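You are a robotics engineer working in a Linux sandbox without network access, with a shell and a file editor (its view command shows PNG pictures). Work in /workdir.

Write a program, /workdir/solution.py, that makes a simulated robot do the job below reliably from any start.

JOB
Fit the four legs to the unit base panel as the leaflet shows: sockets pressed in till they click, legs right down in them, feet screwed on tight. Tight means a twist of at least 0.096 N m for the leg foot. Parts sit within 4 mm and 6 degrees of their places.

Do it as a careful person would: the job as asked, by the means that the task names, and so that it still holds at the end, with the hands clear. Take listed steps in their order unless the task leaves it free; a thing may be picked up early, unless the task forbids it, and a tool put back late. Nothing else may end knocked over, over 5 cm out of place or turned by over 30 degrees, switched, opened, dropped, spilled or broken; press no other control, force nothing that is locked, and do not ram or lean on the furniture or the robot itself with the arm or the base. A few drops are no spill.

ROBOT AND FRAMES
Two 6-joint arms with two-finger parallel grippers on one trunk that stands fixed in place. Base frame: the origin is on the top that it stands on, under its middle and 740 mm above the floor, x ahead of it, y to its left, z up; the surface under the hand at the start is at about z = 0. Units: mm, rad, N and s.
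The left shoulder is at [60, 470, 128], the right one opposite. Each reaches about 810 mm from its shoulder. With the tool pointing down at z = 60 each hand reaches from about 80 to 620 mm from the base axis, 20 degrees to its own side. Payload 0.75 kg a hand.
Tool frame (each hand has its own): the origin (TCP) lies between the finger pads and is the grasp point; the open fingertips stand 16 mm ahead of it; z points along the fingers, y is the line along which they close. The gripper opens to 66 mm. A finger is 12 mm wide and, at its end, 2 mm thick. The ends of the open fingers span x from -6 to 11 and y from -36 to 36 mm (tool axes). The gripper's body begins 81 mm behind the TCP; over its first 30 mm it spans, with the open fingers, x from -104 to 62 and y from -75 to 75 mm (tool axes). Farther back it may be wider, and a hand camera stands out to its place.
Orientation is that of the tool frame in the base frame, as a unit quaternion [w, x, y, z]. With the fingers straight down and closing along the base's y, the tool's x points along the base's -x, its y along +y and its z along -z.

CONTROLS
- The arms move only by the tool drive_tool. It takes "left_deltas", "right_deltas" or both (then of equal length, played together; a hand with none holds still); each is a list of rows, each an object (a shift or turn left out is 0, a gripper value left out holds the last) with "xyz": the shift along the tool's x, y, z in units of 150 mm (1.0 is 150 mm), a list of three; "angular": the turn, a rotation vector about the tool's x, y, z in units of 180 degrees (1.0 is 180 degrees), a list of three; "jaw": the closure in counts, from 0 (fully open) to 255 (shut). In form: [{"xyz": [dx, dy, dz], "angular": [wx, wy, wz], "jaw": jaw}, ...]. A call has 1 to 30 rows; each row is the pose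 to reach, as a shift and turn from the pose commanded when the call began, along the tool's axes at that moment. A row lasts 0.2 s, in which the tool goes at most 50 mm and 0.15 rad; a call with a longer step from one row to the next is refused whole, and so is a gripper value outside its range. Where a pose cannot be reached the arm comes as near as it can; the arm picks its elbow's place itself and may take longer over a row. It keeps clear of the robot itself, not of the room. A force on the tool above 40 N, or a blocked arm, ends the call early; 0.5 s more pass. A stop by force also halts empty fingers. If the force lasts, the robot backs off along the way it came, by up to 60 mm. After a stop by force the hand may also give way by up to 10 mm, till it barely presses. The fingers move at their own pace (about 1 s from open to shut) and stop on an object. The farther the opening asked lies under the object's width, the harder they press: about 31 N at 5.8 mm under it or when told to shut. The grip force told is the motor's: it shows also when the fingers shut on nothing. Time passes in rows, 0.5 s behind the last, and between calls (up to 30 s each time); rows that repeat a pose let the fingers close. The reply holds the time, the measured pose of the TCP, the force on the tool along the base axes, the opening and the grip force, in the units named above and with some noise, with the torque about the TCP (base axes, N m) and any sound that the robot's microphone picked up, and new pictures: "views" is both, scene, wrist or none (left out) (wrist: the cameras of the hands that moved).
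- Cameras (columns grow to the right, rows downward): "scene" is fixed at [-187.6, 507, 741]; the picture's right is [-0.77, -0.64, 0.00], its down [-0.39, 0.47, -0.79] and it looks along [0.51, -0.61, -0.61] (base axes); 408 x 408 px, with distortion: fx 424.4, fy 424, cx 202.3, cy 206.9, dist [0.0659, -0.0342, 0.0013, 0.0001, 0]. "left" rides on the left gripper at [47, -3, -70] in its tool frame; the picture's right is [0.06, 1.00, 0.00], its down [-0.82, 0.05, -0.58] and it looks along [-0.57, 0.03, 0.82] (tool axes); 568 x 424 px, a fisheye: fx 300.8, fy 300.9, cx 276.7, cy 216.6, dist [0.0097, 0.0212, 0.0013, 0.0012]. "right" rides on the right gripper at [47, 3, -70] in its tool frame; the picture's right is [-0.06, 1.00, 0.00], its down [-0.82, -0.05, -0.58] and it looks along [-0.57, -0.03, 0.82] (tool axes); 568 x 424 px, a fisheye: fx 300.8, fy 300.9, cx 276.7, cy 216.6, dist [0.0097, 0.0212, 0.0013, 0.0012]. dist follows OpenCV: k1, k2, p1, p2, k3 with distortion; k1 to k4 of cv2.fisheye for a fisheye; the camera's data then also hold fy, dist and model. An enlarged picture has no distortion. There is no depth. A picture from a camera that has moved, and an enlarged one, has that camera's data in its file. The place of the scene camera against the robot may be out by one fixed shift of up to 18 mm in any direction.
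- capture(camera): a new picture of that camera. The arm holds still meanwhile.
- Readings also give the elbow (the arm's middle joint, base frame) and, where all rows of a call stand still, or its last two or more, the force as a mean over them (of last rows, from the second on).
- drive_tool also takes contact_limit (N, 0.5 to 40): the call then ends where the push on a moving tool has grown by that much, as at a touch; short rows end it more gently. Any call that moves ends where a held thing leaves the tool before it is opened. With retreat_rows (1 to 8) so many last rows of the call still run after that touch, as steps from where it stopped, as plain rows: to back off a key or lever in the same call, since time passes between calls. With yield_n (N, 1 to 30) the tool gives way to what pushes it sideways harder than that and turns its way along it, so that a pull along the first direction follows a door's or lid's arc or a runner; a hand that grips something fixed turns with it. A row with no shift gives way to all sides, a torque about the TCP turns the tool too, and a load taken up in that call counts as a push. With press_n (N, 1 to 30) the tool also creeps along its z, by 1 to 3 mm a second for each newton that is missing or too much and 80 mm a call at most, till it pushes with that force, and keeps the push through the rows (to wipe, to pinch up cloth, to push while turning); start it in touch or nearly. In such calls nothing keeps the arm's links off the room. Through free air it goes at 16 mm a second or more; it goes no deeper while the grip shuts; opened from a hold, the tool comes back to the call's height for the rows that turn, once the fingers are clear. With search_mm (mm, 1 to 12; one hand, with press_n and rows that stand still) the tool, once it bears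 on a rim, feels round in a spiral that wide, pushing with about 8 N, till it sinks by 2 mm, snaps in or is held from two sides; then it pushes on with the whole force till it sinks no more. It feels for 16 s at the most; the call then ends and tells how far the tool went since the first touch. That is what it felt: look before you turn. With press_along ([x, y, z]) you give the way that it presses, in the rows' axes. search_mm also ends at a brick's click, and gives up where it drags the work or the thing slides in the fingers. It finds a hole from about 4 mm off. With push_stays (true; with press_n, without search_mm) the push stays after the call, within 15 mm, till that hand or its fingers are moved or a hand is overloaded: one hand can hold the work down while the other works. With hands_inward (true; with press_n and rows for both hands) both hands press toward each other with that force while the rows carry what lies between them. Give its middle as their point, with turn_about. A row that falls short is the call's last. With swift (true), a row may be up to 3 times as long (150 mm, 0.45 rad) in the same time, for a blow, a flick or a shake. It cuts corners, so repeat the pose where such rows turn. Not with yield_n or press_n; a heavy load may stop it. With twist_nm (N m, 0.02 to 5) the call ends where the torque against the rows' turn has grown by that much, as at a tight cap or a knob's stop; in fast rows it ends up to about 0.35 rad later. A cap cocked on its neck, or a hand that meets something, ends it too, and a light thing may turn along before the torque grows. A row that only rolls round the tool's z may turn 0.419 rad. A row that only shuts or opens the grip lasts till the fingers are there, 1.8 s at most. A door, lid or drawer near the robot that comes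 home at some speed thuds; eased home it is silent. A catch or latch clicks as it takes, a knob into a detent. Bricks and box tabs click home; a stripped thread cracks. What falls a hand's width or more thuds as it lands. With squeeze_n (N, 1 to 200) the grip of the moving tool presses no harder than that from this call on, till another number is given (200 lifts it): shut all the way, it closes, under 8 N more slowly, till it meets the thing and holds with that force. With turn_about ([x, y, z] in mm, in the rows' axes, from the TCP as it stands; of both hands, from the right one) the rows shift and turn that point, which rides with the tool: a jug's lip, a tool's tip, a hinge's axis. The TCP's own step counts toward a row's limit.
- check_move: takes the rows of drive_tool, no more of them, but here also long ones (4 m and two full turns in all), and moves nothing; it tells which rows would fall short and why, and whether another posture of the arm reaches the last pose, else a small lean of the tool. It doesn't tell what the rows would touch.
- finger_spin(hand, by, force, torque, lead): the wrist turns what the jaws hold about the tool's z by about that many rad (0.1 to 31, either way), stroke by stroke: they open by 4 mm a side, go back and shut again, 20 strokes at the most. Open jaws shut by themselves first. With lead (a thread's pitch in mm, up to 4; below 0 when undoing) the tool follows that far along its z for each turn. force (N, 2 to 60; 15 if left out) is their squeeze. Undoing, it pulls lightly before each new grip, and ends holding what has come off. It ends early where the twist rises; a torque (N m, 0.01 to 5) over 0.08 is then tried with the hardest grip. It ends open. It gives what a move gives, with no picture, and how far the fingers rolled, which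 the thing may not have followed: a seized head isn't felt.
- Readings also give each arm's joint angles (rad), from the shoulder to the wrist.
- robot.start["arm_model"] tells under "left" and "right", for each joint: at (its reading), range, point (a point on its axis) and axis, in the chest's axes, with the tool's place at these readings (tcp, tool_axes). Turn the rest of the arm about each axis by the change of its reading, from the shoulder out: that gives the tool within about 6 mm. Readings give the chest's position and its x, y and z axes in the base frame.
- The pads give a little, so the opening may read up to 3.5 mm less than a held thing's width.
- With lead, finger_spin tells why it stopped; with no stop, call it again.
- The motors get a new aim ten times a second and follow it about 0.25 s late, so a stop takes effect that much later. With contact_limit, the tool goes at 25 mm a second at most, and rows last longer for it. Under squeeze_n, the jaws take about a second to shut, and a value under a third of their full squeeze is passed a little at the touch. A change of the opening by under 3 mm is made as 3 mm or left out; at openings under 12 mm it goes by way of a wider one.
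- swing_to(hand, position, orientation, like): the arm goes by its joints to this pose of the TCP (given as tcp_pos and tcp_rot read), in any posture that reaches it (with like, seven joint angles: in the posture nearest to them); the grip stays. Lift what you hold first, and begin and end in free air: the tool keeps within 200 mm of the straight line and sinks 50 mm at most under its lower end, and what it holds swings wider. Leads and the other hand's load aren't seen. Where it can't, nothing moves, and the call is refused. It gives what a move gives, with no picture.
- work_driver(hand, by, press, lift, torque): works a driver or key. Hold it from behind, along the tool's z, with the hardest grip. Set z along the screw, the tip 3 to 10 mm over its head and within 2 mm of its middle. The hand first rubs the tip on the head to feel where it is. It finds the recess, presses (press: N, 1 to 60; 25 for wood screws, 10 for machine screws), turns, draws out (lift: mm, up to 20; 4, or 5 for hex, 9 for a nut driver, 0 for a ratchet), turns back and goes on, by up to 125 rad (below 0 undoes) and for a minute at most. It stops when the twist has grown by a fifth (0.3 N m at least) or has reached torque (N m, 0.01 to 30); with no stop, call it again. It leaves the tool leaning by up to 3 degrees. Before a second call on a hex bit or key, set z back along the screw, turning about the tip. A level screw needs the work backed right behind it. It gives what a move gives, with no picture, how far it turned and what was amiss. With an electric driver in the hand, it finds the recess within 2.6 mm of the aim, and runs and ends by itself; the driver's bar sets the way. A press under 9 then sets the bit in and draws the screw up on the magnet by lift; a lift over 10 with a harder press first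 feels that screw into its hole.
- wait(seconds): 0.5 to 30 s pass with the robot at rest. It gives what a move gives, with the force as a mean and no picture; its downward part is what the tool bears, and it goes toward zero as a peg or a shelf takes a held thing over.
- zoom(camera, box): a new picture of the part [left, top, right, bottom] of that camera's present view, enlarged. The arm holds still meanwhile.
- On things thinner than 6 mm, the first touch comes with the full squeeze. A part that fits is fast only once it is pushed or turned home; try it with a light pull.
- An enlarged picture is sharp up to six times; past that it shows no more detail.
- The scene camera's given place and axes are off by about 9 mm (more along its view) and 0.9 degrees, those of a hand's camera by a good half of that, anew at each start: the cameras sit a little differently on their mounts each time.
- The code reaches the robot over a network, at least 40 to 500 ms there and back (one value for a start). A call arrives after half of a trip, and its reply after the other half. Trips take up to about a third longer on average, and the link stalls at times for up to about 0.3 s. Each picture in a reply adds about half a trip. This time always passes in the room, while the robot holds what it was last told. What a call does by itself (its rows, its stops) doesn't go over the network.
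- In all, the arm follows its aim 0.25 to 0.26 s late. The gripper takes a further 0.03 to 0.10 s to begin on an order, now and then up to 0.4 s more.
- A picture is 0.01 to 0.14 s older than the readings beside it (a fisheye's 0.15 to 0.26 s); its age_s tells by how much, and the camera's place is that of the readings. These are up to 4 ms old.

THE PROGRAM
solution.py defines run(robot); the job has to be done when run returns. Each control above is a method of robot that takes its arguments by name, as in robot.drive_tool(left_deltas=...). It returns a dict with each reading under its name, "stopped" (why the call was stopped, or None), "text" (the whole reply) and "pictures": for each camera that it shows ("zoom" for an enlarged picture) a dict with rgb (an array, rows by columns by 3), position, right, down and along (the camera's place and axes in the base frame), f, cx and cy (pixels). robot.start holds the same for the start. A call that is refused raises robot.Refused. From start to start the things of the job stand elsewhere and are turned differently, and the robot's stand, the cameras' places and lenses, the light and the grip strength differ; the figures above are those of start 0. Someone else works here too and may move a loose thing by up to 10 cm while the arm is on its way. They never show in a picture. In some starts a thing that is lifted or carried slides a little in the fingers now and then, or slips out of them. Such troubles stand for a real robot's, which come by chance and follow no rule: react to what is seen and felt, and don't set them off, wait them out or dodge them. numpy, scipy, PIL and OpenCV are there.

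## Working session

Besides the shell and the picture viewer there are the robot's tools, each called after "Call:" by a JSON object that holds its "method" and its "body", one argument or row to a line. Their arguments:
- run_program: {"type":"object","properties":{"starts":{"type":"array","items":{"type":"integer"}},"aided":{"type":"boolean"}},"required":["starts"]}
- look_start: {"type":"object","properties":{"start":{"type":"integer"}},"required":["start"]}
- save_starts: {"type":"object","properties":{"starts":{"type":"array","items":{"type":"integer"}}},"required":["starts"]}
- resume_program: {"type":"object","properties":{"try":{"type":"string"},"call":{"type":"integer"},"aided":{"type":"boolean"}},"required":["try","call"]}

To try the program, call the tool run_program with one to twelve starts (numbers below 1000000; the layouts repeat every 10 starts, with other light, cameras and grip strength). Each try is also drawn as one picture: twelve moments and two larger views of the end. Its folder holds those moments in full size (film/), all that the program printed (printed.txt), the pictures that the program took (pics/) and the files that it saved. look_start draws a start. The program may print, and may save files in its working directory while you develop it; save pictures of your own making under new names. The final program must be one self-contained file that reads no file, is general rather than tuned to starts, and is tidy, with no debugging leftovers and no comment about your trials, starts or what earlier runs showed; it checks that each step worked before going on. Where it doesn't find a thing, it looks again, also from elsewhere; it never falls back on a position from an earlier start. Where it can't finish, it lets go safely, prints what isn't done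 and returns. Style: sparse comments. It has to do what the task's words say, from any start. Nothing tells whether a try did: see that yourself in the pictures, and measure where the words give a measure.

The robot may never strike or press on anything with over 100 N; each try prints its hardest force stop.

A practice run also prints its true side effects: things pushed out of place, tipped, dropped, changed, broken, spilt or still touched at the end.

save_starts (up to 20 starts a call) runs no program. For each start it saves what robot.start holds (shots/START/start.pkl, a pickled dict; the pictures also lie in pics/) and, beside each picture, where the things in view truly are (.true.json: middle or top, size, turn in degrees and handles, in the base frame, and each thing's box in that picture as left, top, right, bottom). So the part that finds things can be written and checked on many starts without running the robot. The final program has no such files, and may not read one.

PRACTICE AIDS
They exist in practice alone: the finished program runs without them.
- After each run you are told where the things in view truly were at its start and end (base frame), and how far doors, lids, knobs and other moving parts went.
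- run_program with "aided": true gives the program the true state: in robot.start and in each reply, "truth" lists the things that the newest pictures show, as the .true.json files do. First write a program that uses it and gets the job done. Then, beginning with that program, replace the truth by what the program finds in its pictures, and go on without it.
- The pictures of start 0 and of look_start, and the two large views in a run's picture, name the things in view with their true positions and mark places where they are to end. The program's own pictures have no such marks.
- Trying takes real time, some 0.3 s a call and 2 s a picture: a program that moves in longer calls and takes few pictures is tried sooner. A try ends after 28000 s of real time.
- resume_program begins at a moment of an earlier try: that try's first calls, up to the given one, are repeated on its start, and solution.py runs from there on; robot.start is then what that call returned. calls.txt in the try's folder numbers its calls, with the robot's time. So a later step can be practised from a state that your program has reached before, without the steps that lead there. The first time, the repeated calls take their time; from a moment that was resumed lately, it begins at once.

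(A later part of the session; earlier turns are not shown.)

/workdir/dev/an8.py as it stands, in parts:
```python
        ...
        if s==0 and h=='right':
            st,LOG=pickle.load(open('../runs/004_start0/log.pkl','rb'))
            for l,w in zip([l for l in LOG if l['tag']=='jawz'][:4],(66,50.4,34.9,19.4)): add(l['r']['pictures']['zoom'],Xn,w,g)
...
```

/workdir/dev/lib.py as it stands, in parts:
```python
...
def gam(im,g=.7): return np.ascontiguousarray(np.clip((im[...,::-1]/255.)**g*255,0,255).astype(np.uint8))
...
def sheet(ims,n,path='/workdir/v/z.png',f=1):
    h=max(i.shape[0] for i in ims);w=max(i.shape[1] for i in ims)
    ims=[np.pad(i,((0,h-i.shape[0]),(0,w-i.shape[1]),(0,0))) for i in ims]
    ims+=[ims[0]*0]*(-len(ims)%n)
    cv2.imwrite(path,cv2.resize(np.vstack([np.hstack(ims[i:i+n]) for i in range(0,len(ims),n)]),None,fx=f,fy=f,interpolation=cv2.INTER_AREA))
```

```bash
cd /workdir; cat src/30_vision.py
```

```text
# ---------------------------------------------------------------- pictures

def sample(img, p):
    flat = np.asarray(p, np.float32).reshape(-1, 2)
    rows = np.pad(flat, ((0, -len(flat) % 512), (0, 0))).reshape(-1, 512, 2)
    out = cv2.remap(img, rows, None, cv2.INTER_LINEAR, borderMode=cv2.BORDER_REPLICATE)
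    return out.reshape(-1)[:len(flat)].reshape(np.shape(p)[:-1])


def picture_pose(pic):
    axes = np.array([pic['right'], pic['down'], pic['along']], float).T
    return pose(Rotation.from_matrix(axes).as_matrix(), pic['position'])


class View:
    def __init__(self, pic, T):
        self.T = T
        self.focal, self.centre = np.array([pic['f'], pic.get('fy', pic['f'])]), np.array([pic['cx'], pic['cy']])
        self.model, self.dist = pic.get('model'), pic.get('dist')
        self.rgb = cv2.GaussianBlur(pic['rgb'].astype(np.float32), (0, 0), 0.8)
        self.size = np.array(self.rgb.shape[1::-1])
        self.red = np.ascontiguousarray(self.rgb[..., 0])
        self.hidden = np.zeros(self.red.shape, np.uint8)

    def pix(self, P):
        x, y, z = P[..., 0], P[..., 1], P[..., 2]
        k = self.dist
        if self.model == 'fisheye':
            r = np.hypot(x, y) + 1e-9
            t = np.minimum(np.arctan2(r, z), 1.5)
            s = t * t
            g = t * (1 + s * (k[0] + s * (k[1] + s * (k[2] + s * k[3])))) / r
        else:
            g = 1 / np.maximum(z, 1.0)
            if self.model == 'radial':
                s = np.minimum((x * x + y * y) * g * g, 1.5)
                g = g * (1 + s * (k[0] + s * k[1]))
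        return np.stack([x * g, y * g], -1) * self.focal + self.centre

    def project(self, P):
        return self.pix((P - self.T[:3, 3]) @ self.T[:3, :3])

    def paint(self, mask, P, value=1):
        """Fills the silhouette of the convex body with corners P."""
        if self.model == 'fisheye' and len(P) <= 12:
            for trio in itertools.combinations(P, 3):
                edge = np.vstack([line(a, b, 8) for a, b in zip(trio, trio[1:] + trio[:1])])
                cv2.fillPoly(mask, [np.round(self.project(edge)).astype(np.int32)], value)
        else:
            hull = cv2.convexHull(np.round(np.clip(self.project(P), -8000, 8000) * 4).astype(np.int32))
            cv2.fillConvexPoly(mask, hull, value, shift=2)

    def hide_fingers(self, tool, opening):
        for P in both_fingers(FINGER, opening) + both_fingers(KNUCKLE, opening):
            self.paint(self.hidden, apply(tool, P))
        grow = 2 * int(self.focal[0] / 100) + 1
        self.hidden = cv2.dilate(self.hidden, np.ones((grow, grow), np.uint8))

    def sees(self, p, hidden=None):
        inside = np.all((p > 2) & (p < self.size - 3), -1)
        return inside & (sample(self.hidden if hidden is None else hidden, p) == 0)

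    def whiteness(self, wood):
        return self.rgb[..., 2] - self.red * np.float32(wood[2] / wood[0])

    def wood(self):
        """The table's colour: that of the warm, bright pixels."""
        c = self.rgb[::4, ::4].reshape(-1, 3)
        c = c[c[:, 0] > 0.55 * np.percentile(c[:, 0], 90)]
        warmth = np.log((c[:, 0] + 4) / (c[:, 2] + 4))
        return np.median(c[warmth > np.percentile(warmth, 95) - 0.25], 0)


def find_edges(view, img, hidden, P, N, reach):
    """For outline points P (base frame), the nearest place where img rises along N."""
    p = view.project(P)
    n = view.project(P + 0.1 * N) - p
    scale = np.linalg.norm(n, axis=1) * 10
    n = unit(n)
    span = np.maximum(reach * scale, 1.5)
    s = np.arange(-math.ceil(min(span.max(), 60)) - 2, math.ceil(min(span.max(), 60)) + 2.1, 0.5)
    profile = sample(img, p[:, None] + s[:, None] * n[:, None])
    rise, s = profile[:, 4:] - profile[:, :-4], s[2:-2]
    peak = np.zeros(rise.shape, bool)
    peak[:, 1:-1] = (rise[:, 1:-1] >= rise[:, :-2]) & (rise[:, 1:-1] > rise[:, 2:])
    merit = np.where(peak & (abs(s) <= span[:, None]), rise * (1 - 0.5 * (s / span[:, None]) ** 2), 0)
    i, k = np.arange(len(p)), np.clip(merit.argmax(1), 1, len(s) - 2)
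    a, b, c = rise[i, k - 1], rise[i, k], rise[i, k + 1]
    q = p + n * (s[k] + 0.25 * (a - c) / np.minimum(a - 2 * b + c, -1e-3))[:, None]
    seen = view.sees(p, hidden) & view.sees(q, hidden)
    return q, n, scale, seen, seen & (merit[i, k] > 3) & (b > 5)


class Fit:
    """Moves a body from the pose T0 until its outline lies on the edges of the pictures.

    looks: (view, image that is brighter outside the body, mask of what is hidden).
    slack: how far the pose may be off, along and about the axes of T0.
    """

    def __init__(self, outline, looks, T0, slack, reaches, start=None):
        prior = np.diag(1 / np.asarray(slack, float) ** 2)
        T = T0 if start is None else start
        self.info, self.count, self.support = prior * 0, 0, 0.0
        for reach in reaches:
            found, total = [], 0
            for view, img, hidden in looks:
                P, N = outline(apply(inv(T), view.T[:3, 3]))
                q, n, scale, seen, ok = find_edges(view, img, hidden, apply(T, P), N @ T[:3, :3].T, reach)
                found.append((view, P[ok], q[ok], n[ok], scale[ok]))
                total += seen.sum()
            scale = np.concatenate([f[4] for f in found])
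            if len(scale) < 8:
                self.count, self.support = 0, 0.0
                break
            for _ in range(4):
                miss, J = map(np.concatenate, zip(*[self.linearise(T, *f) for f in found]))
                noise = np.maximum(reach / 6, np.hypot(0.12, 0.25 / scale))
                weight = 0.25 / (noise ** 2 + miss ** 2) ** 2 * noise ** 2
                self.info = (J.T * weight) @ J
                step = np.linalg.solve(self.info + prior, J.T @ (weight * miss) - prior @ log6(inv(T0) @ T))
                T = T @ exp6(step)
            self.count = int(np.sum(abs(miss) < np.maximum(0.5, 0.8 / scale)))
            self.support = self.count / max(total, 1)
        self.T, self.cov = T, np.linalg.inv(self.info + prior)

    @staticmethod
    def linearise(T, view, P, q, n, scale):
        W = apply(T, P)
        p = view.project(W)
        G = np.stack([np.sum((view.project(W + 0.1 * T[:3, i]) - p) * n, 1) for i in range(3)], 1) * 10 / scale[:, None]
        return np.sum((q - p) * n, 1) / scale, np.c_[G, np.cross(P, G)]


class Grid:
    """The table seen from above."""

    def __init__(self, x, y, step):
        self.step = step
        self.points = np.stack(np.meshgrid(np.arange(*x, step), np.arange(*y, step), [0.0], indexing='ij'), -1)[:, :, 0]

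    def gather(self, view, img, z):
        p = view.project(self.points + Z * z)
        return sample(img, p), view.sees(p)

    def white(self, views, z):
        """+1 where the views show white at height z, -1 where they show wood."""
        total, count = 0, 0
        for view in views:
            wood = view.wood()
            white = np.clip((view.whiteness(wood) / wood[0] - 0.13) / 0.06, -1, 1) * (view.red > 0.4 * wood[0])
            value, seen = self.gather(view, white.astype(np.float32), z)
            total, count = total + value * seen, count + seen
        return np.float32(total / np.maximum(count, 1))

    def match(self, img, pattern, size, yaws, allowed=True):
        """Best place and turn for pattern(x, y), and its score from -1 to 1."""
        a = np.arange(-(size // self.step), size // self.step + 1) * self.step
        x, y = np.meshgrid(a, a, indexing='ij')
        best = (-1, None)
        for yaw in yaws:
            c, s = math.cos(yaw), math.sin(yaw)
            kernel = np.float32(pattern(c * x + s * y, c * y - s * x))
            score = cv2.filter2D(img, -1, kernel / abs(kernel).sum(), borderType=cv2.BORDER_CONSTANT) * allowed
            i = np.unravel_index(score.argmax(), score.shape)
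            if score[i] > best[0]:
                best = (float(score[i]), pose(rot(Z * yaw), self.points[i]))
        return best


def panel_pattern(x, y):
    outside = np.maximum(abs(x) - PANEL_HALF[0], abs(y) - PANEL_HALF[1])
    return np.where(outside < 0, np.where(outside > -24, 1.0, 0.15), -1.5 * (outside < 20))


def search_panel(views):
    grid = Grid((0, 720), (-520, 340), 4.0)
    score, T = grid.match(grid.white(views, PANEL_THICK), panel_pattern, 260, np.arange(-90, 90, 3) * DEG)
    return (shifted(T, Z * PANEL_THICK), score) if score > 0.3 else (None, score)


def fit_panel(views, T, slack, reaches, holes=HOLES):
    looks = [(v, v.rgb[..., 2] * -1 + v.red * 0.6, v.hidden) for v in views]
    return Fit(lambda eye: panel_outline(eye, holes), looks, T, slack, reaches)
```

```bash
cd /workdir; cat src/40_arm.py; cat dev/build.sh dev/rec.py dev/lib.py dev/exp3.py
```

```text
# ---------------------------------------------------------------- one arm

OPEN = 66.0
# Reading minus command of each joint while it rises and while it falls.
LAG = np.array([(-4, 4), (-4, 27), (-9, 2), (-3, 3), (-3, 6), (-5, 5)]) * 1e-3


def stations(A, B, step=30.0, turn=0.1):
    d = gap6(B, A)
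    n = max(1, math.ceil(norm(d[:3]) / step), math.ceil(norm(d[3:]) / turn))
    return [pose(rot(d[3:] * k / n) @ A[:3, :3], A[:3, 3] + d[:3] * k / n) for k in range(1, n + 1)]


class Arm:
    def __init__(self, robot, side):
        self.robot, self.side = robot, side
        start, model = robot.start, robot.start['arm_model'][side]
        chest = pose(np.array(start['chest axes'], float).T, start['chest position'])
        self.live = [i for i, axis in enumerate(model['axis']) if norm(axis) > 0.5]
        self.at, self.limits = np.array(model['at'])[self.live], np.array(model['range'])[self.live]
        self.axes = unit(np.array(model['axis'])[self.live] @ chest[:3, :3].T)
        self.points = apply(chest, np.array(model['point'])[self.live])
        self.home = chest @ pose(Rotation.from_matrix(np.array(model['tool_axes']).T).as_matrix(), model['tcp'])
        self.shoulder = self.points[1]
        self.hand_length = norm(self.home[:3, 3] - self.points[4])
        self.span = norm(self.points[2] - self.points[1]) + norm(self.points[4] - self.points[2])
        self.errors, self.lag = np.zeros(15), LAG.copy()
        self.take(start)
        self.mount = inv(self.read) @ picture_pose(start['pictures'][side])
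        self.sent, self.anchored = self.q.copy(), False

    # Kinematics

    def chain(self, q):
        T, axes, points = np.eye(4), [], []
        for axis, point, turn in zip(self.axes, self.points, q - self.at):
            axes.append(T[:3, :3] @ axis)
            points.append(apply(T, point))
            R = rot(axis * turn)
            T = T @ pose(R, point - R @ point)
        T, axes = T @ self.home, np.array(axes)
        return T, np.vstack([np.cross(axes, T[:3, 3] - points).T, axes.T])

    def true(self, q, errors=None):
        """Tool pose with the joints' offsets, their sag and the hand's offset allowed for."""
        e = self.errors if errors is None else errors
        lever = self.chain(q)[1][2] / 400
        T, J = self.chain(q + e[:6] + lever * (0, e[6], e[7], 0, e[8], 0))
        return T @ exp6(e[9:]), J

    def solve(self, T, q, model):
        for _ in range(25):
            F, J = model(q)
            miss = gap6(T, F)
            if norm(miss[:3]) < 0.02 and norm(miss[3:]) < 1e-4:
                return q
            weights = np.array([1, 1, 1, 200, 200, 200])
            J = J * weights[:, None]
            step = np.linalg.solve(J.T @ J + np.eye(6), J.T @ (miss * weights))
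            q = q + step * min(1, 0.5 / abs(step).max())
        return None

    def heading(self, p):
        return math.atan2(p[1] - self.shoulder[1], p[0] - self.shoulder[0])

    def stretch(self, T):
        return norm(T[:3, 3] - T[:3, 2] * self.hand_length - self.shoulder) / self.span

    def joints(self, T, seed=None):
        """Joint angles for a true pose, or None where they would be near a limit or a singular posture."""
        if self.stretch(T) > 0.987:
            return None
        if seed is None:
            swivel = self.heading(T[:3, 3] - T[:3, 2] * self.hand_length)
            roll = (math.atan2(-T[0, 1], T[1, 1]) - swivel + math.pi) % (2 * math.pi) - math.pi
            sign = np.sign(self.axes[0, 2])
            seed = np.array([sign * swivel, 0.1, 1.5, 0, 1.3, -sign * roll])
        q = self.solve(T, seed, self.true)
        if q is None or np.any(q < self.limits[:, 0] + 0.07) or np.any(q > self.limits[:, 1] - 0.07):
            return None
        return q if q[4] > 0.2 and abs(q[3]) < 1.6 else None

    def aim(self, p, tilt=0.0, roll=0.0):
        """Tool pose at p that points down, leaning away from the shoulder by tilt."""
        R = rot(Z * self.heading(p)) @ rot(Y * (math.pi - tilt)) @ rot(Z * roll)
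        return pose(R, p)

    def trace(self, poses, q=None):
        q, path = self.q if q is None else q, []
        for T in poses:
            before, q = q, self.joints(T, q)
            if q is None or abs(q - before).max() > 0.5:
                return None
            path.append(q)
        return path

    def arc(self, A, B):
        """Poses from A to B that sweep round the shoulder."""
        a, b = self.heading(A[:3, 3]), self.heading(B[:3, 3])
        flat = turned(B, Z * (a - b), self.shoulder)
        d, length = gap6(flat, A), abs(b - a) * max(norm((T[:3, 3] - self.shoulder)[:2]) for T in (A, B))
        n = max(1, math.ceil(math.hypot(length, norm(d[:3])) / 30), math.ceil((norm(d[3:]) + abs(b - a)) / 0.11))
        return [turned(pose(rot(d[3:] * k / n) @ A[:3, :3], A[:3, 3] + d[:3] * k / n), Z * (b - a) * k / n, self.shoulder)
                for k in range(1, n + 1)]

    # Commands

    def take(self, reply):
        self.reply = reply
        w, x, y, z = reply[self.side + '_tcp_rot']
        self.read = pose(Rotation.from_quat([x, y, z, w]).as_matrix(), reply[self.side + '_tcp_pos'])
        q = np.array(reply[self.side + '_joint angles'])[self.live]
        exact = self.solve(self.read, q, self.chain)
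        self.q = q if exact is None else exact
        self.T = self.true(self.q)[0]
        self.width = reply[self.side + '_width']

    def send(self, path, jaw=None, **options):
        """Plays joint aims as rows; tells whether they ran to their end."""
        base, rows, before = inv(self.chain(self.sent)[0]), [], self.q
        last = inv(base)
        for q in path:
            T = self.chain(q)[0]
            for step in stations(last, T, 45, 0.14):
                d = log6(base @ step)
                rows.append({'xyz': (d[:3] / 150).tolist(), 'angular': (d[3:] / math.pi).tolist()})
            last = T
        if jaw is not None:
            rows[0]['jaw'] = int(round(255 * (1 - np.clip(jaw / OPEN, 0, 1))))
        self.take(self.robot.drive_tool(**{self.side + '_deltas': rows}, **options))
        if self.reply['stopped'] or 'out of reach' in self.reply['text'] or 'press_n' in options:
            self.sent, self.anchored = self.q.copy(), False
            return not self.reply['stopped'] and 'out of reach' not in self.reply['text']
        self.sent = path[-1]
        return True

    def lead(self, path):
        """Joint aims that run ahead of path by each joint's friction."""
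        aims, last, ahead = [], self.q, self.q - self.sent
        for q in path:
            moving = abs(q - last) > 4e-4
            ahead = np.where(moving, np.where(q > last, self.lag[:, 0], self.lag[:, 1]), ahead)
            last = np.where(moving, q, last)
            aims.append(q - ahead)
        return aims

    def follow(self, path, jaw=None, **options):
        aims, before = self.lead(path), ([self.q] + path)[-2]
        for i in range(0, len(aims), 20):
            if not self.send(aims[i:i + 20], jaw, **options):
                return False
        lag, way = self.q - self.sent, (path[-1] < before).astype(int)
        for j in np.flatnonzero(abs(path[-1] - before) > 4e-4):
            self.lag[j, way[j]] += 0.6 * (lag[j] - self.lag[j, way[j]])
        return True

    def anchor(self):
        """Makes the commanded pose known again; only in free air."""
        if not self.anchored:
            x, y, z, w = Rotation.from_matrix(self.read[:3, :3]).as_quat()
            self.sent = self.q.copy()
            self.take(self.robot.swing_to(hand=self.side, position=self.read[:3, 3].tolist(), orientation=[w, x, y, z],
                                          like=self.reply[self.side + '_joint angles']))
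            self.anchored = True

    def move(self, poses, jaw=None, **options):
        path = self.trace(poses)
        if path is None:
            raise Trouble(f'the {self.side} arm cannot take that path')
        return self.follow(path, jaw, **options)

    def settle(self, T, point=(0, 0, 0), within=0.4, tries=8):
        """Brings the tool to T, with its point placed sideways within so many mm."""
        for _ in range(tries):
            miss, turn = apply(T, point) - apply(self.T, point), gap6(T, self.T)[3:]
            if abs(miss[2]) > 2 or norm(turn[:2]) > 0.8 * DEG or norm(miss[:2]) > 3:
                self.move([T])
            elif norm(miss[:2]) > within:
                J = self.true(self.q)[1]
                J = (J[:3] + np.cross(J[3:].T, self.T[:3, :3] @ point).T)[:2, 3:5]
                step = np.linalg.solve(J.T @ J + 400 * np.eye(2), J.T @ miss[:2])
                self.follow([self.q + np.r_[0, 0, 0, step, 0]])
            else:
                return True
        return False

    def grip(self, opening, **options):
        self.send([self.sent], opening, **options)

    def look(self, around=None):
        """A picture of the hand's camera, enlarged to the points around if given."""
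        T = self.T @ self.mount
        if around is None:
            pic = self.robot.capture(camera=self.side)['pictures'][self.side]
        else:
            wide = View(self.robot.start['pictures'][self.side], T)
            p = np.clip(wide.project(around), 0, wide.size)
            half = np.clip(np.ptp(p, axis=0).max() / 2 + 8, 55, wide.size.min() / 2)
            middle = np.clip((p.min(0) + p.max(0)) / 2, half, wide.size - half)
            box = np.r_[middle - half, middle + half].round().astype(int).tolist()
            pic = self.robot.zoom(camera=self.side, box=box)['pictures']['zoom']
        view = View(pic, T)
        view.hide_fingers(self.T, self.width)
        return view

    # Calibration

    def find_fingers(self):
        """Sets the camera's place on the hand from how it sees the open fingers."""
        view = self.look(apply(self.T, [(x, y, z) for x in (-18, 18) for y in (-48, 48) for z in (16, -5)]))
        looks = [(view, view.red, np.zeros_like(view.hidden))]
        fit = max((Fit(lambda eye: finger_outline(eye, self.width), looks, self.T, [6, 6, 8, .006, .006, .006],
                       (8, 5, 3, 1.5, 0.8), self.T @ pose(p=(x, y, z)))
                   for x in (-6, 6) for y in (-4, 4) for z in (-8, 8)), key=lambda f: f.count)
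        if fit.support < 0.8:
            return False
        self.mount = inv(fit.T) @ view.T
        return True

    def calibrate(self, sights, panel, panel_slack):
        """Fits the arm's errors to sights of the panel: (joints, panel in the tool frame, its covariance)."""
        slack = np.r_[np.array([0.7, 1, 1.2, 2, 2, 4, 0.6, 0.6, 0.6]) * DEG, 1, 1, 1.5, np.array([0.7, 0.7, 0.7]) * DEG]
        play = np.diag(np.r_[1, 1, 1, np.full(3, 0.15 * DEG)] ** 2)
        weights = [np.linalg.cholesky(np.linalg.inv(cov + play)).T for _, _, cov in sights]

        def placed(x):
            return panel @ exp6(np.r_[x[15:17] * panel_slack, 0, 0, 0, x[17] * panel_slack / 300])

        def misses(x):
            return np.concatenate([W @ log6(inv(self.true(q, x[:15] * slack)[0] @ seen) @ placed(x))
                                   for (q, seen, _), W in zip(sights, weights)] + [x])

        x = least_squares(misses, np.zeros(18), loss='soft_l1', f_scale=2, diff_step=None, max_nfev=15).x
        self.errors = x[:15] * slack
        self.T = self.true(self.q)[0]
        return placed(x)

#!/bin/bash
# usage: build.sh [extra files]
cd /workdir; cat src/[0-8]*.py > solution.py; for f in "$@"; do cat dev/$f >> solution.py; done; python3 -m py_compile solution.py

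import pickle, time
np.set_printoptions(suppress=True, linewidth=220, precision=2)
class Rec:
    def __init__(self, robot):
        self._r = robot; self.start = robot.start; self.Refused = robot.Refused; self.log = []; self.truth = robot.start.get('truth')
    def __getattr__(self, name):
        def call(**kw):
            r = getattr(self._r, name)(**kw)
            self.log.append((name, kw, r))
            if r.get('truth'): self.truth = r['truth']
            return r
        return call
    def save(self, extra=None):
        pickle.dump((self.start, self.log, extra), open('log.pkl', 'wb'))
def notes(r):
    keep=[l for l in r['text'].split('\n') if not l.startswith(('t:','left_','right_','chest','left joints','right joints','stops so far'))]
    return ' | '.join(keep)
import glob,pickle,json,sys,time
for _f in sorted(glob.glob('/workdir/src/[0-8]*.py')): exec(compile(open(_f).read(),_f,'exec'))
np.set_printoptions(suppress=True,linewidth=220,precision=2)
def rp(r,h):
    w,x,y,z=r[h+'_tcp_rot']; return pose(Rotation.from_quat([x,y,z,w]).as_matrix(),r[h+'_tcp_pos'])
def gam(im,g=.7): return np.ascontiguousarray(np.clip((im[...,::-1]/255.)**g*255,0,255).astype(np.uint8))
def dots(im,p,col=(0,0,255),r=1):
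    for a in p:
        if abs(a).max()<5000: cv2.circle(im,(int(round(a[0]*16)),int(round(a[1]*16))),int(r*16),col,-1,cv2.LINE_AA,4)
def sheet(ims,n,path='/workdir/v/z.png',f=1):
    h=max(i.shape[0] for i in ims);w=max(i.shape[1] for i in ims)
    ims=[np.pad(i,((0,h-i.shape[0]),(0,w-i.shape[1]),(0,0))) for i in ims]
    ims+=[ims[0]*0]*(-len(ims)%n)
    cv2.imwrite(path,cv2.resize(np.vstack([np.hstack(ims[i:i+n]) for i in range(0,len(ims),n)]),None,fx=f,fy=f,interpolation=cv2.INTER_AREA))
def run(robot):
    robot=Rec(robot); out={}
    try:
        arms=[Arm(robot,s) for s in ('right','left')]
        pic=robot.start['pictures']['scene']
        panel,score=search_panel([View(pic,picture_pose(pic))]); print('scene',score,None if panel is None else log6(panel))
        if panel is None: panel=pose(p=(400,-150,18))
        def park(a):
            a.move(a.arc(a.T,a.aim(a.shoulder*[1,1,0]+[300,0,260])))
        for a in arms: a.anchor(); park(a)
        rng=np.random.default_rng(1)
        for a in arms:
            c=panel[:3,3]; u=unit((c-a.shoulder)*[1,1,0]); d=norm((c-a.shoulder)[:2]); S=a.shoulder*[1,1,0]
            sights=[]
            for k in range(14):
                if k==0: T=a.aim(S+u*min(d,500)+Z*230,-.1)
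                else:
                    while True:
                        p=np.array([rng.uniform(150,560),rng.uniform(-450,50) if a.side=='right' else rng.uniform(-100,350),rng.uniform(150,260)])
                        T=a.aim(p,rng.uniform(-.3,.6),rng.uniform(-1.3,1.3))
                        cam=T@a.mount
                        if p[0]<panel[0,3]+110 and angle(c-cam[:3,3],cam[:3,2]-.35*cam[:3,1])<.4 and a.trace(a.arc(a.T,T)): break
                a.move(a.arc(a.T,T)); e0=gap6(T,a.T)
                n0=len(robot.log); ok=a.settle(T); e=gap6(T,a.T)
                if k==0:
                    m=a.mount; print('fingers',a.find_fingers(),log6(a.mount@inv(m)))
                v=a.look()
                P=panel
                if k<4:
                    P,score=search_panel([v])
                    if P is None: print('no panel',score); P=panel
                F=fit_panel([v],P,[30,30,15,.06,.06,.06],(25,15,8,4,2,1))
                print(a.side,k,'move',e0[:3],np.degrees(e0[3:]),'settle',ok,len(robot.log)-n0-1,e[:3],np.degrees(e[3:]),'| fit',F.count,'%.2f'%F.support,gap6(F.T,panel)*[1,1,1,57.3,57.3,57.3])
                if F.support>.5 and F.count>80:
                    sights.append((a.q,inv(a.T)@F.T,F.cov)); panel=a.calibrate(sights,panel,50 if a.side=='right' else 10)
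            print(np.degrees(a.errors[:9]),a.errors[9:12],np.degrees(a.errors[12:]),log6(panel)); out[a.side]=(sights,a.mount)
            park(a)
    finally:
        robot.save(out)
```

View /workdir/start0/pics/000_scene.png

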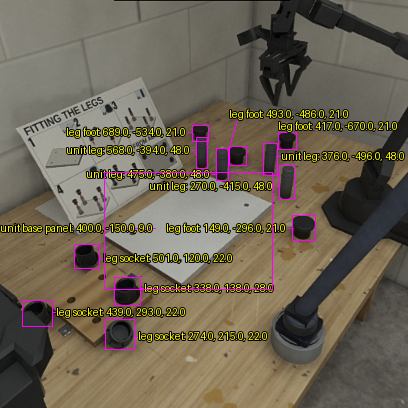

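```bash
cd /workdir; cat dev/exp2.py dev/exph.py dev/exp4.py; cat runs/006_start1/printed.txt | head -70; ls runs/004_start0/pics | head -80
```

```text
def zoom(robot,a,box,tag):
    r=robot.zoom(camera=a.h,box=box); r.update({k:v for k,v in a.r.items() if k not in r})
    LOG.append(dict(tag=tag,h=a.h,cmd=a.cmd.copy(),r=r))
def run(robot):
    np.set_printoptions(suppress=True,linewidth=200)
    a=H(robot,'right'); b=H(robot,'left')
    a.go(pose(tool_rot(0,-.5),[420,-170,100]),tag='go')
    for jaw in (0,60,120,180,255):
        a.rows([a.cmd]*6,jaw=jaw,tag='jaw',views='wrist'); print(a.r['right_width'])
        zoom(robot,a,[120,60,420,360],'jawz')
    a.go(pose(tool_rot(0,0),[350,-200,200]),tag='go',jaw=0)
    for p,yaw,tilt in (([270,-415,120],.25,0),([270,-415,120],1.5,.6),([270,-415,200],.25,0),([149,-296,200],1.1,0),([149,-296,60],1.1,0),([149,-296,60],0,.7),([149,-296,300],1.1,0),([200,-400,300],1.1,0)):
        a.go(pose(tool_rot(yaw,tilt),p),tag='part',views='wrist')
        zoom(robot,a,[160,20,400,260],'partz')
    b.go(pose(tool_rot(-.8,0),[338,138,200]),tag='go')
    for p,yaw,tilt in (([338,138,70],-.8,0),([338,138,70],-.8,.6),([338,138,120],-.8,0),([274,215,120],-.8,0),([274,215,70],-.8,0),([274,215,70],0,0),([439,293,120],-.4,0),([439,293,70],-.4,.8),([439,293,200],-.4,0),([350,0,200],-.8,0)):
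        b.go(pose(tool_rot(yaw,tilt),p),tag='part',views='wrist')
        zoom(robot,b,[160,20,400,260],'partz')
    b.go(pose(tool_rot(-1.2,0),[350,0,100]),tag='go')
    for jaw in (0,60,120,180,255):
        b.rows([b.cmd]*6,jaw=jaw,tag='jaw',views='wrist'); print(b.r['left_width'])
        zoom(robot,b,[120,60,420,360],'jawz')
    r=robot.swing_to(hand='left',position=[350,50,150],orientation=[0,0,1,0]); print(r['text'])
    pickle.dump((robot.start,LOG),open('log.pkl','wb'))
import pickle
LOG=[]
class H:
    def __init__(s,robot,h):
        s.robot=robot; s.h=h; s.r=robot.start; s.cmd=read_pose(s.r,h)
    def rows(s,Ts,jaw=None,tag='',**kw):
        rows=[]
        for T in Ts:
            D=inv(s.cmd)@T
            row={'xyz':list(D[:3,3]/150),'angular':list(rotvec(D[:3,:3])/np.pi)}
            if jaw is not None: row['jaw']=jaw
            rows.append(row)
        s.r=s.robot.drive_tool(**{s.h+'_deltas':rows},**kw)
        s.cmd=Ts[-1].copy()
        M=read_pose(s.r,s.h)
        print(tag,'t',s.r['t'],'err',np.round(M[:3,3]-s.cmd[:3,3],1),np.round(np.degrees(rotvec(M[:3,:3]@s.cmd[:3,:3].T)),1),'pos',np.round(M[:3,3],1),'F',s.r[s.h+'_wrist_force'],s.r['stopped'] or '')
        LOG.append(dict(tag=tag,h=s.h,cmd=s.cmd.copy(),r=s.r))
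        return s.r
    def path(s,T,step=30,astep=.1):
        d=T[:3,3]-s.cmd[:3,3]; w=rotvec(s.cmd[:3,:3].T@T[:3,:3])
        n=int(max(1,np.ceil(np.linalg.norm(d)/step),np.ceil(np.linalg.norm(w)/astep)))
        return [pose(s.cmd[:3,:3]@rot(w*k/n),s.cmd[:3,3]+d*k/n) for k in range(1,n+1)]
    def go(s,T,**kw):
        return s.rows(s.path(T)+[T],**kw)
def run(robot):
    robot=Rec(robot)
    a=Arm(robot,'right'); a.anchor()
    a.move(a.arc(a.T,a.aim((330,-250,160))))
    def show(tag):
        r=a.reply; q=np.array(r['right_joint angles'])[a.live]
        print('%-8s'%tag,r['t'],'e',((q-a.sent)*1e3).round(0),'pos',r['right_tcp_pos'],'miss',a.read[:3,3]-a.chain(a.sent)[0][:3,3],r['right_wrist_force'])
    show('go')
    for i in range(3): a.take(robot.wait(seconds=.5)); show('wait')
    for i in range(6): a.send([a.sent]); show('zero')
    for i in range(3): a.send([a.sent]*4); show('zero4')
    for i in range(8): a.send([a.sent+[0,0,0,0,0,.01*(-1)**i]]); show('roll')
    for i in range(3): a.take(robot.wait(seconds=.5)); show('wait')
    for i in range(8): a.send([a.sent+[0,0,0,0,0,.01*(-1)**i]]*3); show('roll3')
    for i in range(8): a.send([a.sent+[0,0,0,0,0,.01*(-1)**i]],contact_limit=30); show('contact')
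    for i in range(8): a.send([a.sent+[0,0,0,0,.003,0]]); show('j5')
    a.take(robot.wait(seconds=10)); show('wait10')
go       3.2 e [-6. -2. -1. -1.  2.  3.] pos [328.9, -250.8, 156.5] miss [ 1.02 -1.62  0.51] [1.7, 1.1, 7.1]
wait     4.3 e [-2. -0.  1. -1. -1.  3.] pos [328.8, -250.1, 155.9] miss [ 0.92 -0.92 -0.09] [1.6, 0.2, 7.5]
wait     5.4 e [-2. -0.  1. -1. -1.  3.] pos [328.6, -250.2, 155.5] miss [ 0.72 -1.02 -0.49] [1.9, 0.6, 6.2]
wait     6.5 e [-2. -0.  3. -1. -1.  3.] pos [328.4, -250.1, 155.1] miss [ 0.52 -0.92 -0.89] [0.7, -1.1, 6.1]
zero     7.3 e [-2.  2.  3. -1. -1.  3.] pos [328.3, -250.2, 154.9] miss [ 0.42 -1.02 -1.09] [0.9, 0.4, 5.0]
zero     8.1 e [-2.  2.  3. -1. -1.  3.] pos [328.2, -250.2, 154.7] miss [ 0.32 -1.02 -1.29] [-0.3, -0.9, 4.3]
zero     8.9 e [-2.  2.  3. -1. -1.  3.] pos [328.0, -250.2, 154.5] miss [ 0.12 -1.02 -1.49] [-0.7, -1.1, 4.8]
zero     9.7 e [-2.  2.  4. -1. -1.  3.] pos [327.9, -250.2, 154.3] miss [ 0.02 -1.02 -1.69] [-0.7, -0.9, 4.4]
zero     10.6 e [-2.  2.  4. -1. -1.  3.] pos [327.8, -250.2, 154.2] miss [-0.08 -1.02 -1.79] [-0.5, -0.8, 4.7]
zero     11.3 e [-2.  2.  4. -1. -1.  3.] pos [327.8, -250.3, 154.0] miss [-0.08 -1.12 -1.99] [-0.8, -1.1, 2.5]
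zero4    12.8 e [-2.  2.  4. -1. -3.  3.] pos [327.8, -250.3, 153.9] miss [-0.08 -1.12 -2.09] [-0.8, -1.4, 2.7]
zero4    14.2 e [-2.  2.  4. -1. -3.  3.] pos [327.7, -250.3, 153.7] miss [-0.18 -1.12 -2.29] [-1.3, -1.2, 2.7]
zero4    15.6 e [-2.  4.  6. -1. -3.  3.] pos [327.6, -250.3, 153.5] miss [-0.28 -1.12 -2.49] [-0.6, -2.3, 2.7]
roll     16.4 e [-0.  4.  6. -1. -3.  1.] pos [327.5, -250.2, 153.4] miss [-0.39 -1.02 -2.59] [1.3, -0.4, 3.5]
roll     17.2 e [-0.  4.  6. -1. -3.  8.] pos [327.3, -250.2, 153.0] miss [-0.58 -1.02 -2.99] [-0.5, -2.6, 1.5]
roll     18.0 e [-0.  4.  6. -1. -3. -2.] pos [327.2, -250.2, 153.0] miss [-0.69 -1.02 -2.99] [-1.3, -2.1, 1.5]
roll     18.8 e [-0.  4.  6. -1. -3.  1.] pos [327.2, -250.2, 152.9] miss [-0.68 -1.02 -3.09] [-1.4, -1.3, 0.6]
roll     19.6 e [-0.  4.  6. -1. -3. -1.] pos [327.1, -250.1, 152.8] miss [-0.79 -0.92 -3.19] [-1.4, -2.4, 1.2]
roll     20.4 e [-0.  4.  6. -1. -3.  6.] pos [327.0, -250.0, 152.7] miss [-0.88 -0.82 -3.29] [-1.8, -1.2, 1.7]
roll     21.4 e [ 1.  4.  6. -1. -3. -2.] pos [326.8, -249.9, 152.6] miss [-1.09 -0.72 -3.39] [-1.2, -1.5, 1.7]
roll     22.2 e [ 1.  4.  6. -1. -3.  4.] pos [326.8, -250.0, 152.6] miss [-1.08 -0.82 -3.39] [-3.2, -2.7, -1.6]
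wait     23.3 e [ 1.  4.  6. -1. -1.  4.] pos [326.8, -249.9, 152.6] miss [-1.08 -0.72 -3.39] [-3.1, -3.4, -0.3]
wait     24.4 e [ 1.  4.  6. -1. -1.  4.] pos [326.8, -249.9, 152.6] miss [-1.08 -0.72 -3.39] [-3.5, -2.0, -1.5]
wait     25.5 e [ 1.  5.  6. -1. -1.  4.] pos [326.8, -249.9, 152.5] miss [-1.08 -0.72 -3.49] [-2.5, -2.9, -1.5]
roll3    26.8 e [ 1.  5.  6. -1. -1. -1.] pos [326.6, -249.8, 152.5] miss [-1.29 -0.62 -3.49] [-1.4, -1.3, 1.5]
roll3    27.9 e [ 1.  5.  6. -1. -1.  4.] pos [326.6, -249.9, 152.3] miss [-1.28 -0.72 -3.69] [-1.3, -1.9, 0.5]
roll3    29.2 e [ 1.  5.  6. -1. -1. -2.] pos [326.6, -249.8, 152.3] miss [-1.29 -0.62 -3.69] [-5.3, -4.0, -0.3]
roll3    30.4 e [ 1.  5.  6. -1. -1.  3.] pos [326.6, -249.8, 152.2] miss [-1.28 -0.62 -3.79] [-1.4, -0.6, 0.9]
roll3    31.6 e [ 1.  5.  6. -1. -0. -2.] pos [326.5, -249.9, 152.3] miss [-1.39 -0.72 -3.69] [-7.1, -5.9, -3.2]
roll3    32.8 e [ 1.  5.  4. -1. -0.  1.] pos [326.5, -249.9, 152.4] miss [-1.38 -0.72 -3.59] [-7.2, -5.6, -2.5]
roll3    34.0 e [ 1.  5.  4. -1.  2. -4.] pos [326.4, -249.9, 152.5] miss [-1.49 -0.72 -3.49] [-6.7, -6.3, -2.4]
roll3    35.2 e [ 1.  7.  4. -1.  4.  6.] pos [326.3, -250.0, 152.6] miss [-1.58 -0.82 -3.39] [-7.2, -5.2, -1.6]
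contact  36.0 e [ 1.  7.  3. -1.  4. -4.] pos [326.4, -249.9, 152.6] miss [-1.49 -0.72 -3.39] [-7.6, -5.2, -2.6]
contact  36.8 e [ 1.  7.  3. -1.  4.  6.] pos [326.5, -249.9, 152.7] miss [-1.38 -0.72 -3.29] [-5.8, -4.9, -1.5]
contact  37.6 e [ 1.  7.  3. -1.  4. -4.] pos [326.5, -249.9, 152.7] miss [-1.39 -0.72 -3.29] [-8.1, -3.8, -2.4]
contact  38.4 e [ 1.  7.  3. -1.  4.  6.] pos [326.6, -249.8, 152.8] miss [-1.28 -0.62 -3.19] [-6.2, -4.3, -2.6]
contact  39.2 e [ 1.  7.  1. -1.  4. -4.] pos [326.6, -249.8, 152.8] miss [-1.29 -0.62 -3.19] [-6.4, -6.0, -2.8]
contact  40.0 e [ 1.  7.  1. -1.  4.  6.] pos [326.6, -249.8, 152.8] miss [-1.28 -0.62 -3.19] [0.1, -1.2, 3.3]
contact  40.9 e [ 1.  7.  1. -1.  4. -4.] pos [326.6, -249.8, 152.7] miss [-1.29 -0.62 -3.29] [-5.3, -4.3, -2.1]
contact  41.7 e [ 1.  7.  1. -1.  6.  6.] pos [326.7, -249.8, 152.8] miss [-1.18 -0.62 -3.19] [-5.6, -3.8, -1.8]
j5       42.5 e [ 1.  7.  1. -1.  3.  6.] pos [326.7, -249.8, 152.7] miss [-0.72 -0.24 -3.29] [0.4, -0.5, 2.9]
j5       43.3 e [ 1.  7.  1. -1. -0.  6.] pos [326.6, -249.8, 152.6] miss [-0.36  0.14 -3.4 ] [4.1, 4.2, 4.5]
j5       44.1 e [ 1.  9.  3. -1. -3. -3.] pos [326.5, -249.9, 152.4] miss [ 0.    0.42 -3.61] [1.7, 1.8, 3.1]
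j5       44.9 e [ 1.  9.  3. -1.  2. -3.] pos [325.3, -251.0, 152.4] miss [-0.73 -0.3  -3.62] [-2.0, -2.3, -0.1]
j5       45.7 e [ 1.  9.  3. -1. -1. -3.] pos [325.2, -251.1, 152.4] miss [-0.37 -0.02 -3.63] [-3.4, -1.7, -0.4]
j5       46.5 e [ 1.  9.  3. -1. -4. -3.] pos [325.1, -251.1, 152.3] miss [-0.01  0.36 -3.75] [2.6, 1.2, 1.7]
j5       47.3 e [ 1.  9.  3. -1. -7. -3.] pos [325.0, -251.2, 152.2] miss [ 0.36  0.64 -3.86] [6.2, 4.7, 4.4]
j5       48.1 e [ 1.  9.  3. -1. -1. -3.] pos [323.5, -252.5, 152.3] miss [-0.68 -0.28 -3.78] [-2.4, -2.0, -1.1]
wait10   58.7 e [ 1.  9.  3. -0.  1. -3.] pos [323.4, -252.5, 152.0] miss [-0.78 -0.28 -4.08] [-0.7, -1.4, -0.1]
000_left.json
000_left.png
000_right.json
000_right.png
000_scene.json
000_scene.png
002_right.json
002_right.png
004_zoom.json
004_zoom.png
005_right.json
005_right.png
006_zoom.json
006_zoom.png
007_right.json
007_right.png
009_zoom.json
009_zoom.png
010_right.json
010_right.png
011_zoom.json
011_zoom.png
012_right.json
012_right.png
014_zoom.json
014_zoom.png
016_right.json
016_right.png
018_zoom.json
018_zoom.png
019_right.json
019_right.png
020_zoom.json
020_zoom.png
021_right.json
021_right.png
023_zoom.json
023_zoom.png
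024_right.json
024_right.png
025_zoom.json
025_zoom.png
026_right.json
026_right.png
028_zoom.json
028_zoom.png
029_right.json
029_right.png
030_zoom.json
030_zoom.png
031_right.json
031_right.png
033_zoom.json
033_zoom.png
034_right.json
034_right.png
035_zoom.json
035_zoom.png
038_left.json
038_left.png
039_zoom.json
039_zoom.png
040_left.json
040_left.png
041_zoom.json
041_zoom.png
043_left.json
043_left.png
044_zoom.json
044_zoom.png
045_left.json
045_left.png
046_zoom.json
046_zoom.png
047_left.json
047_left.png
049_zoom.json
049_zoom.png
050_left.json
050_left.png
```

```bash
cd /workdir; cat > dev/b1.py <<'E'
exec(open('/workdir/dev/lib.py').read())
start,LOG=pickle.load(open('runs/004_start0/log.pkl','rb'))
ims=[]
for i,l in enumerate(LOG):
    if l['tag']=='partz':
        im=gam(l['r']['pictures']['zoom']['rgb'],.55); cv2.putText(im,str(i),(10,30),0,1,(0,0,255),2); ims.append(im)
print(len(ims))
sheet(ims,6,f=.55)
E
python3 dev/b1.py
```

```text
18
```

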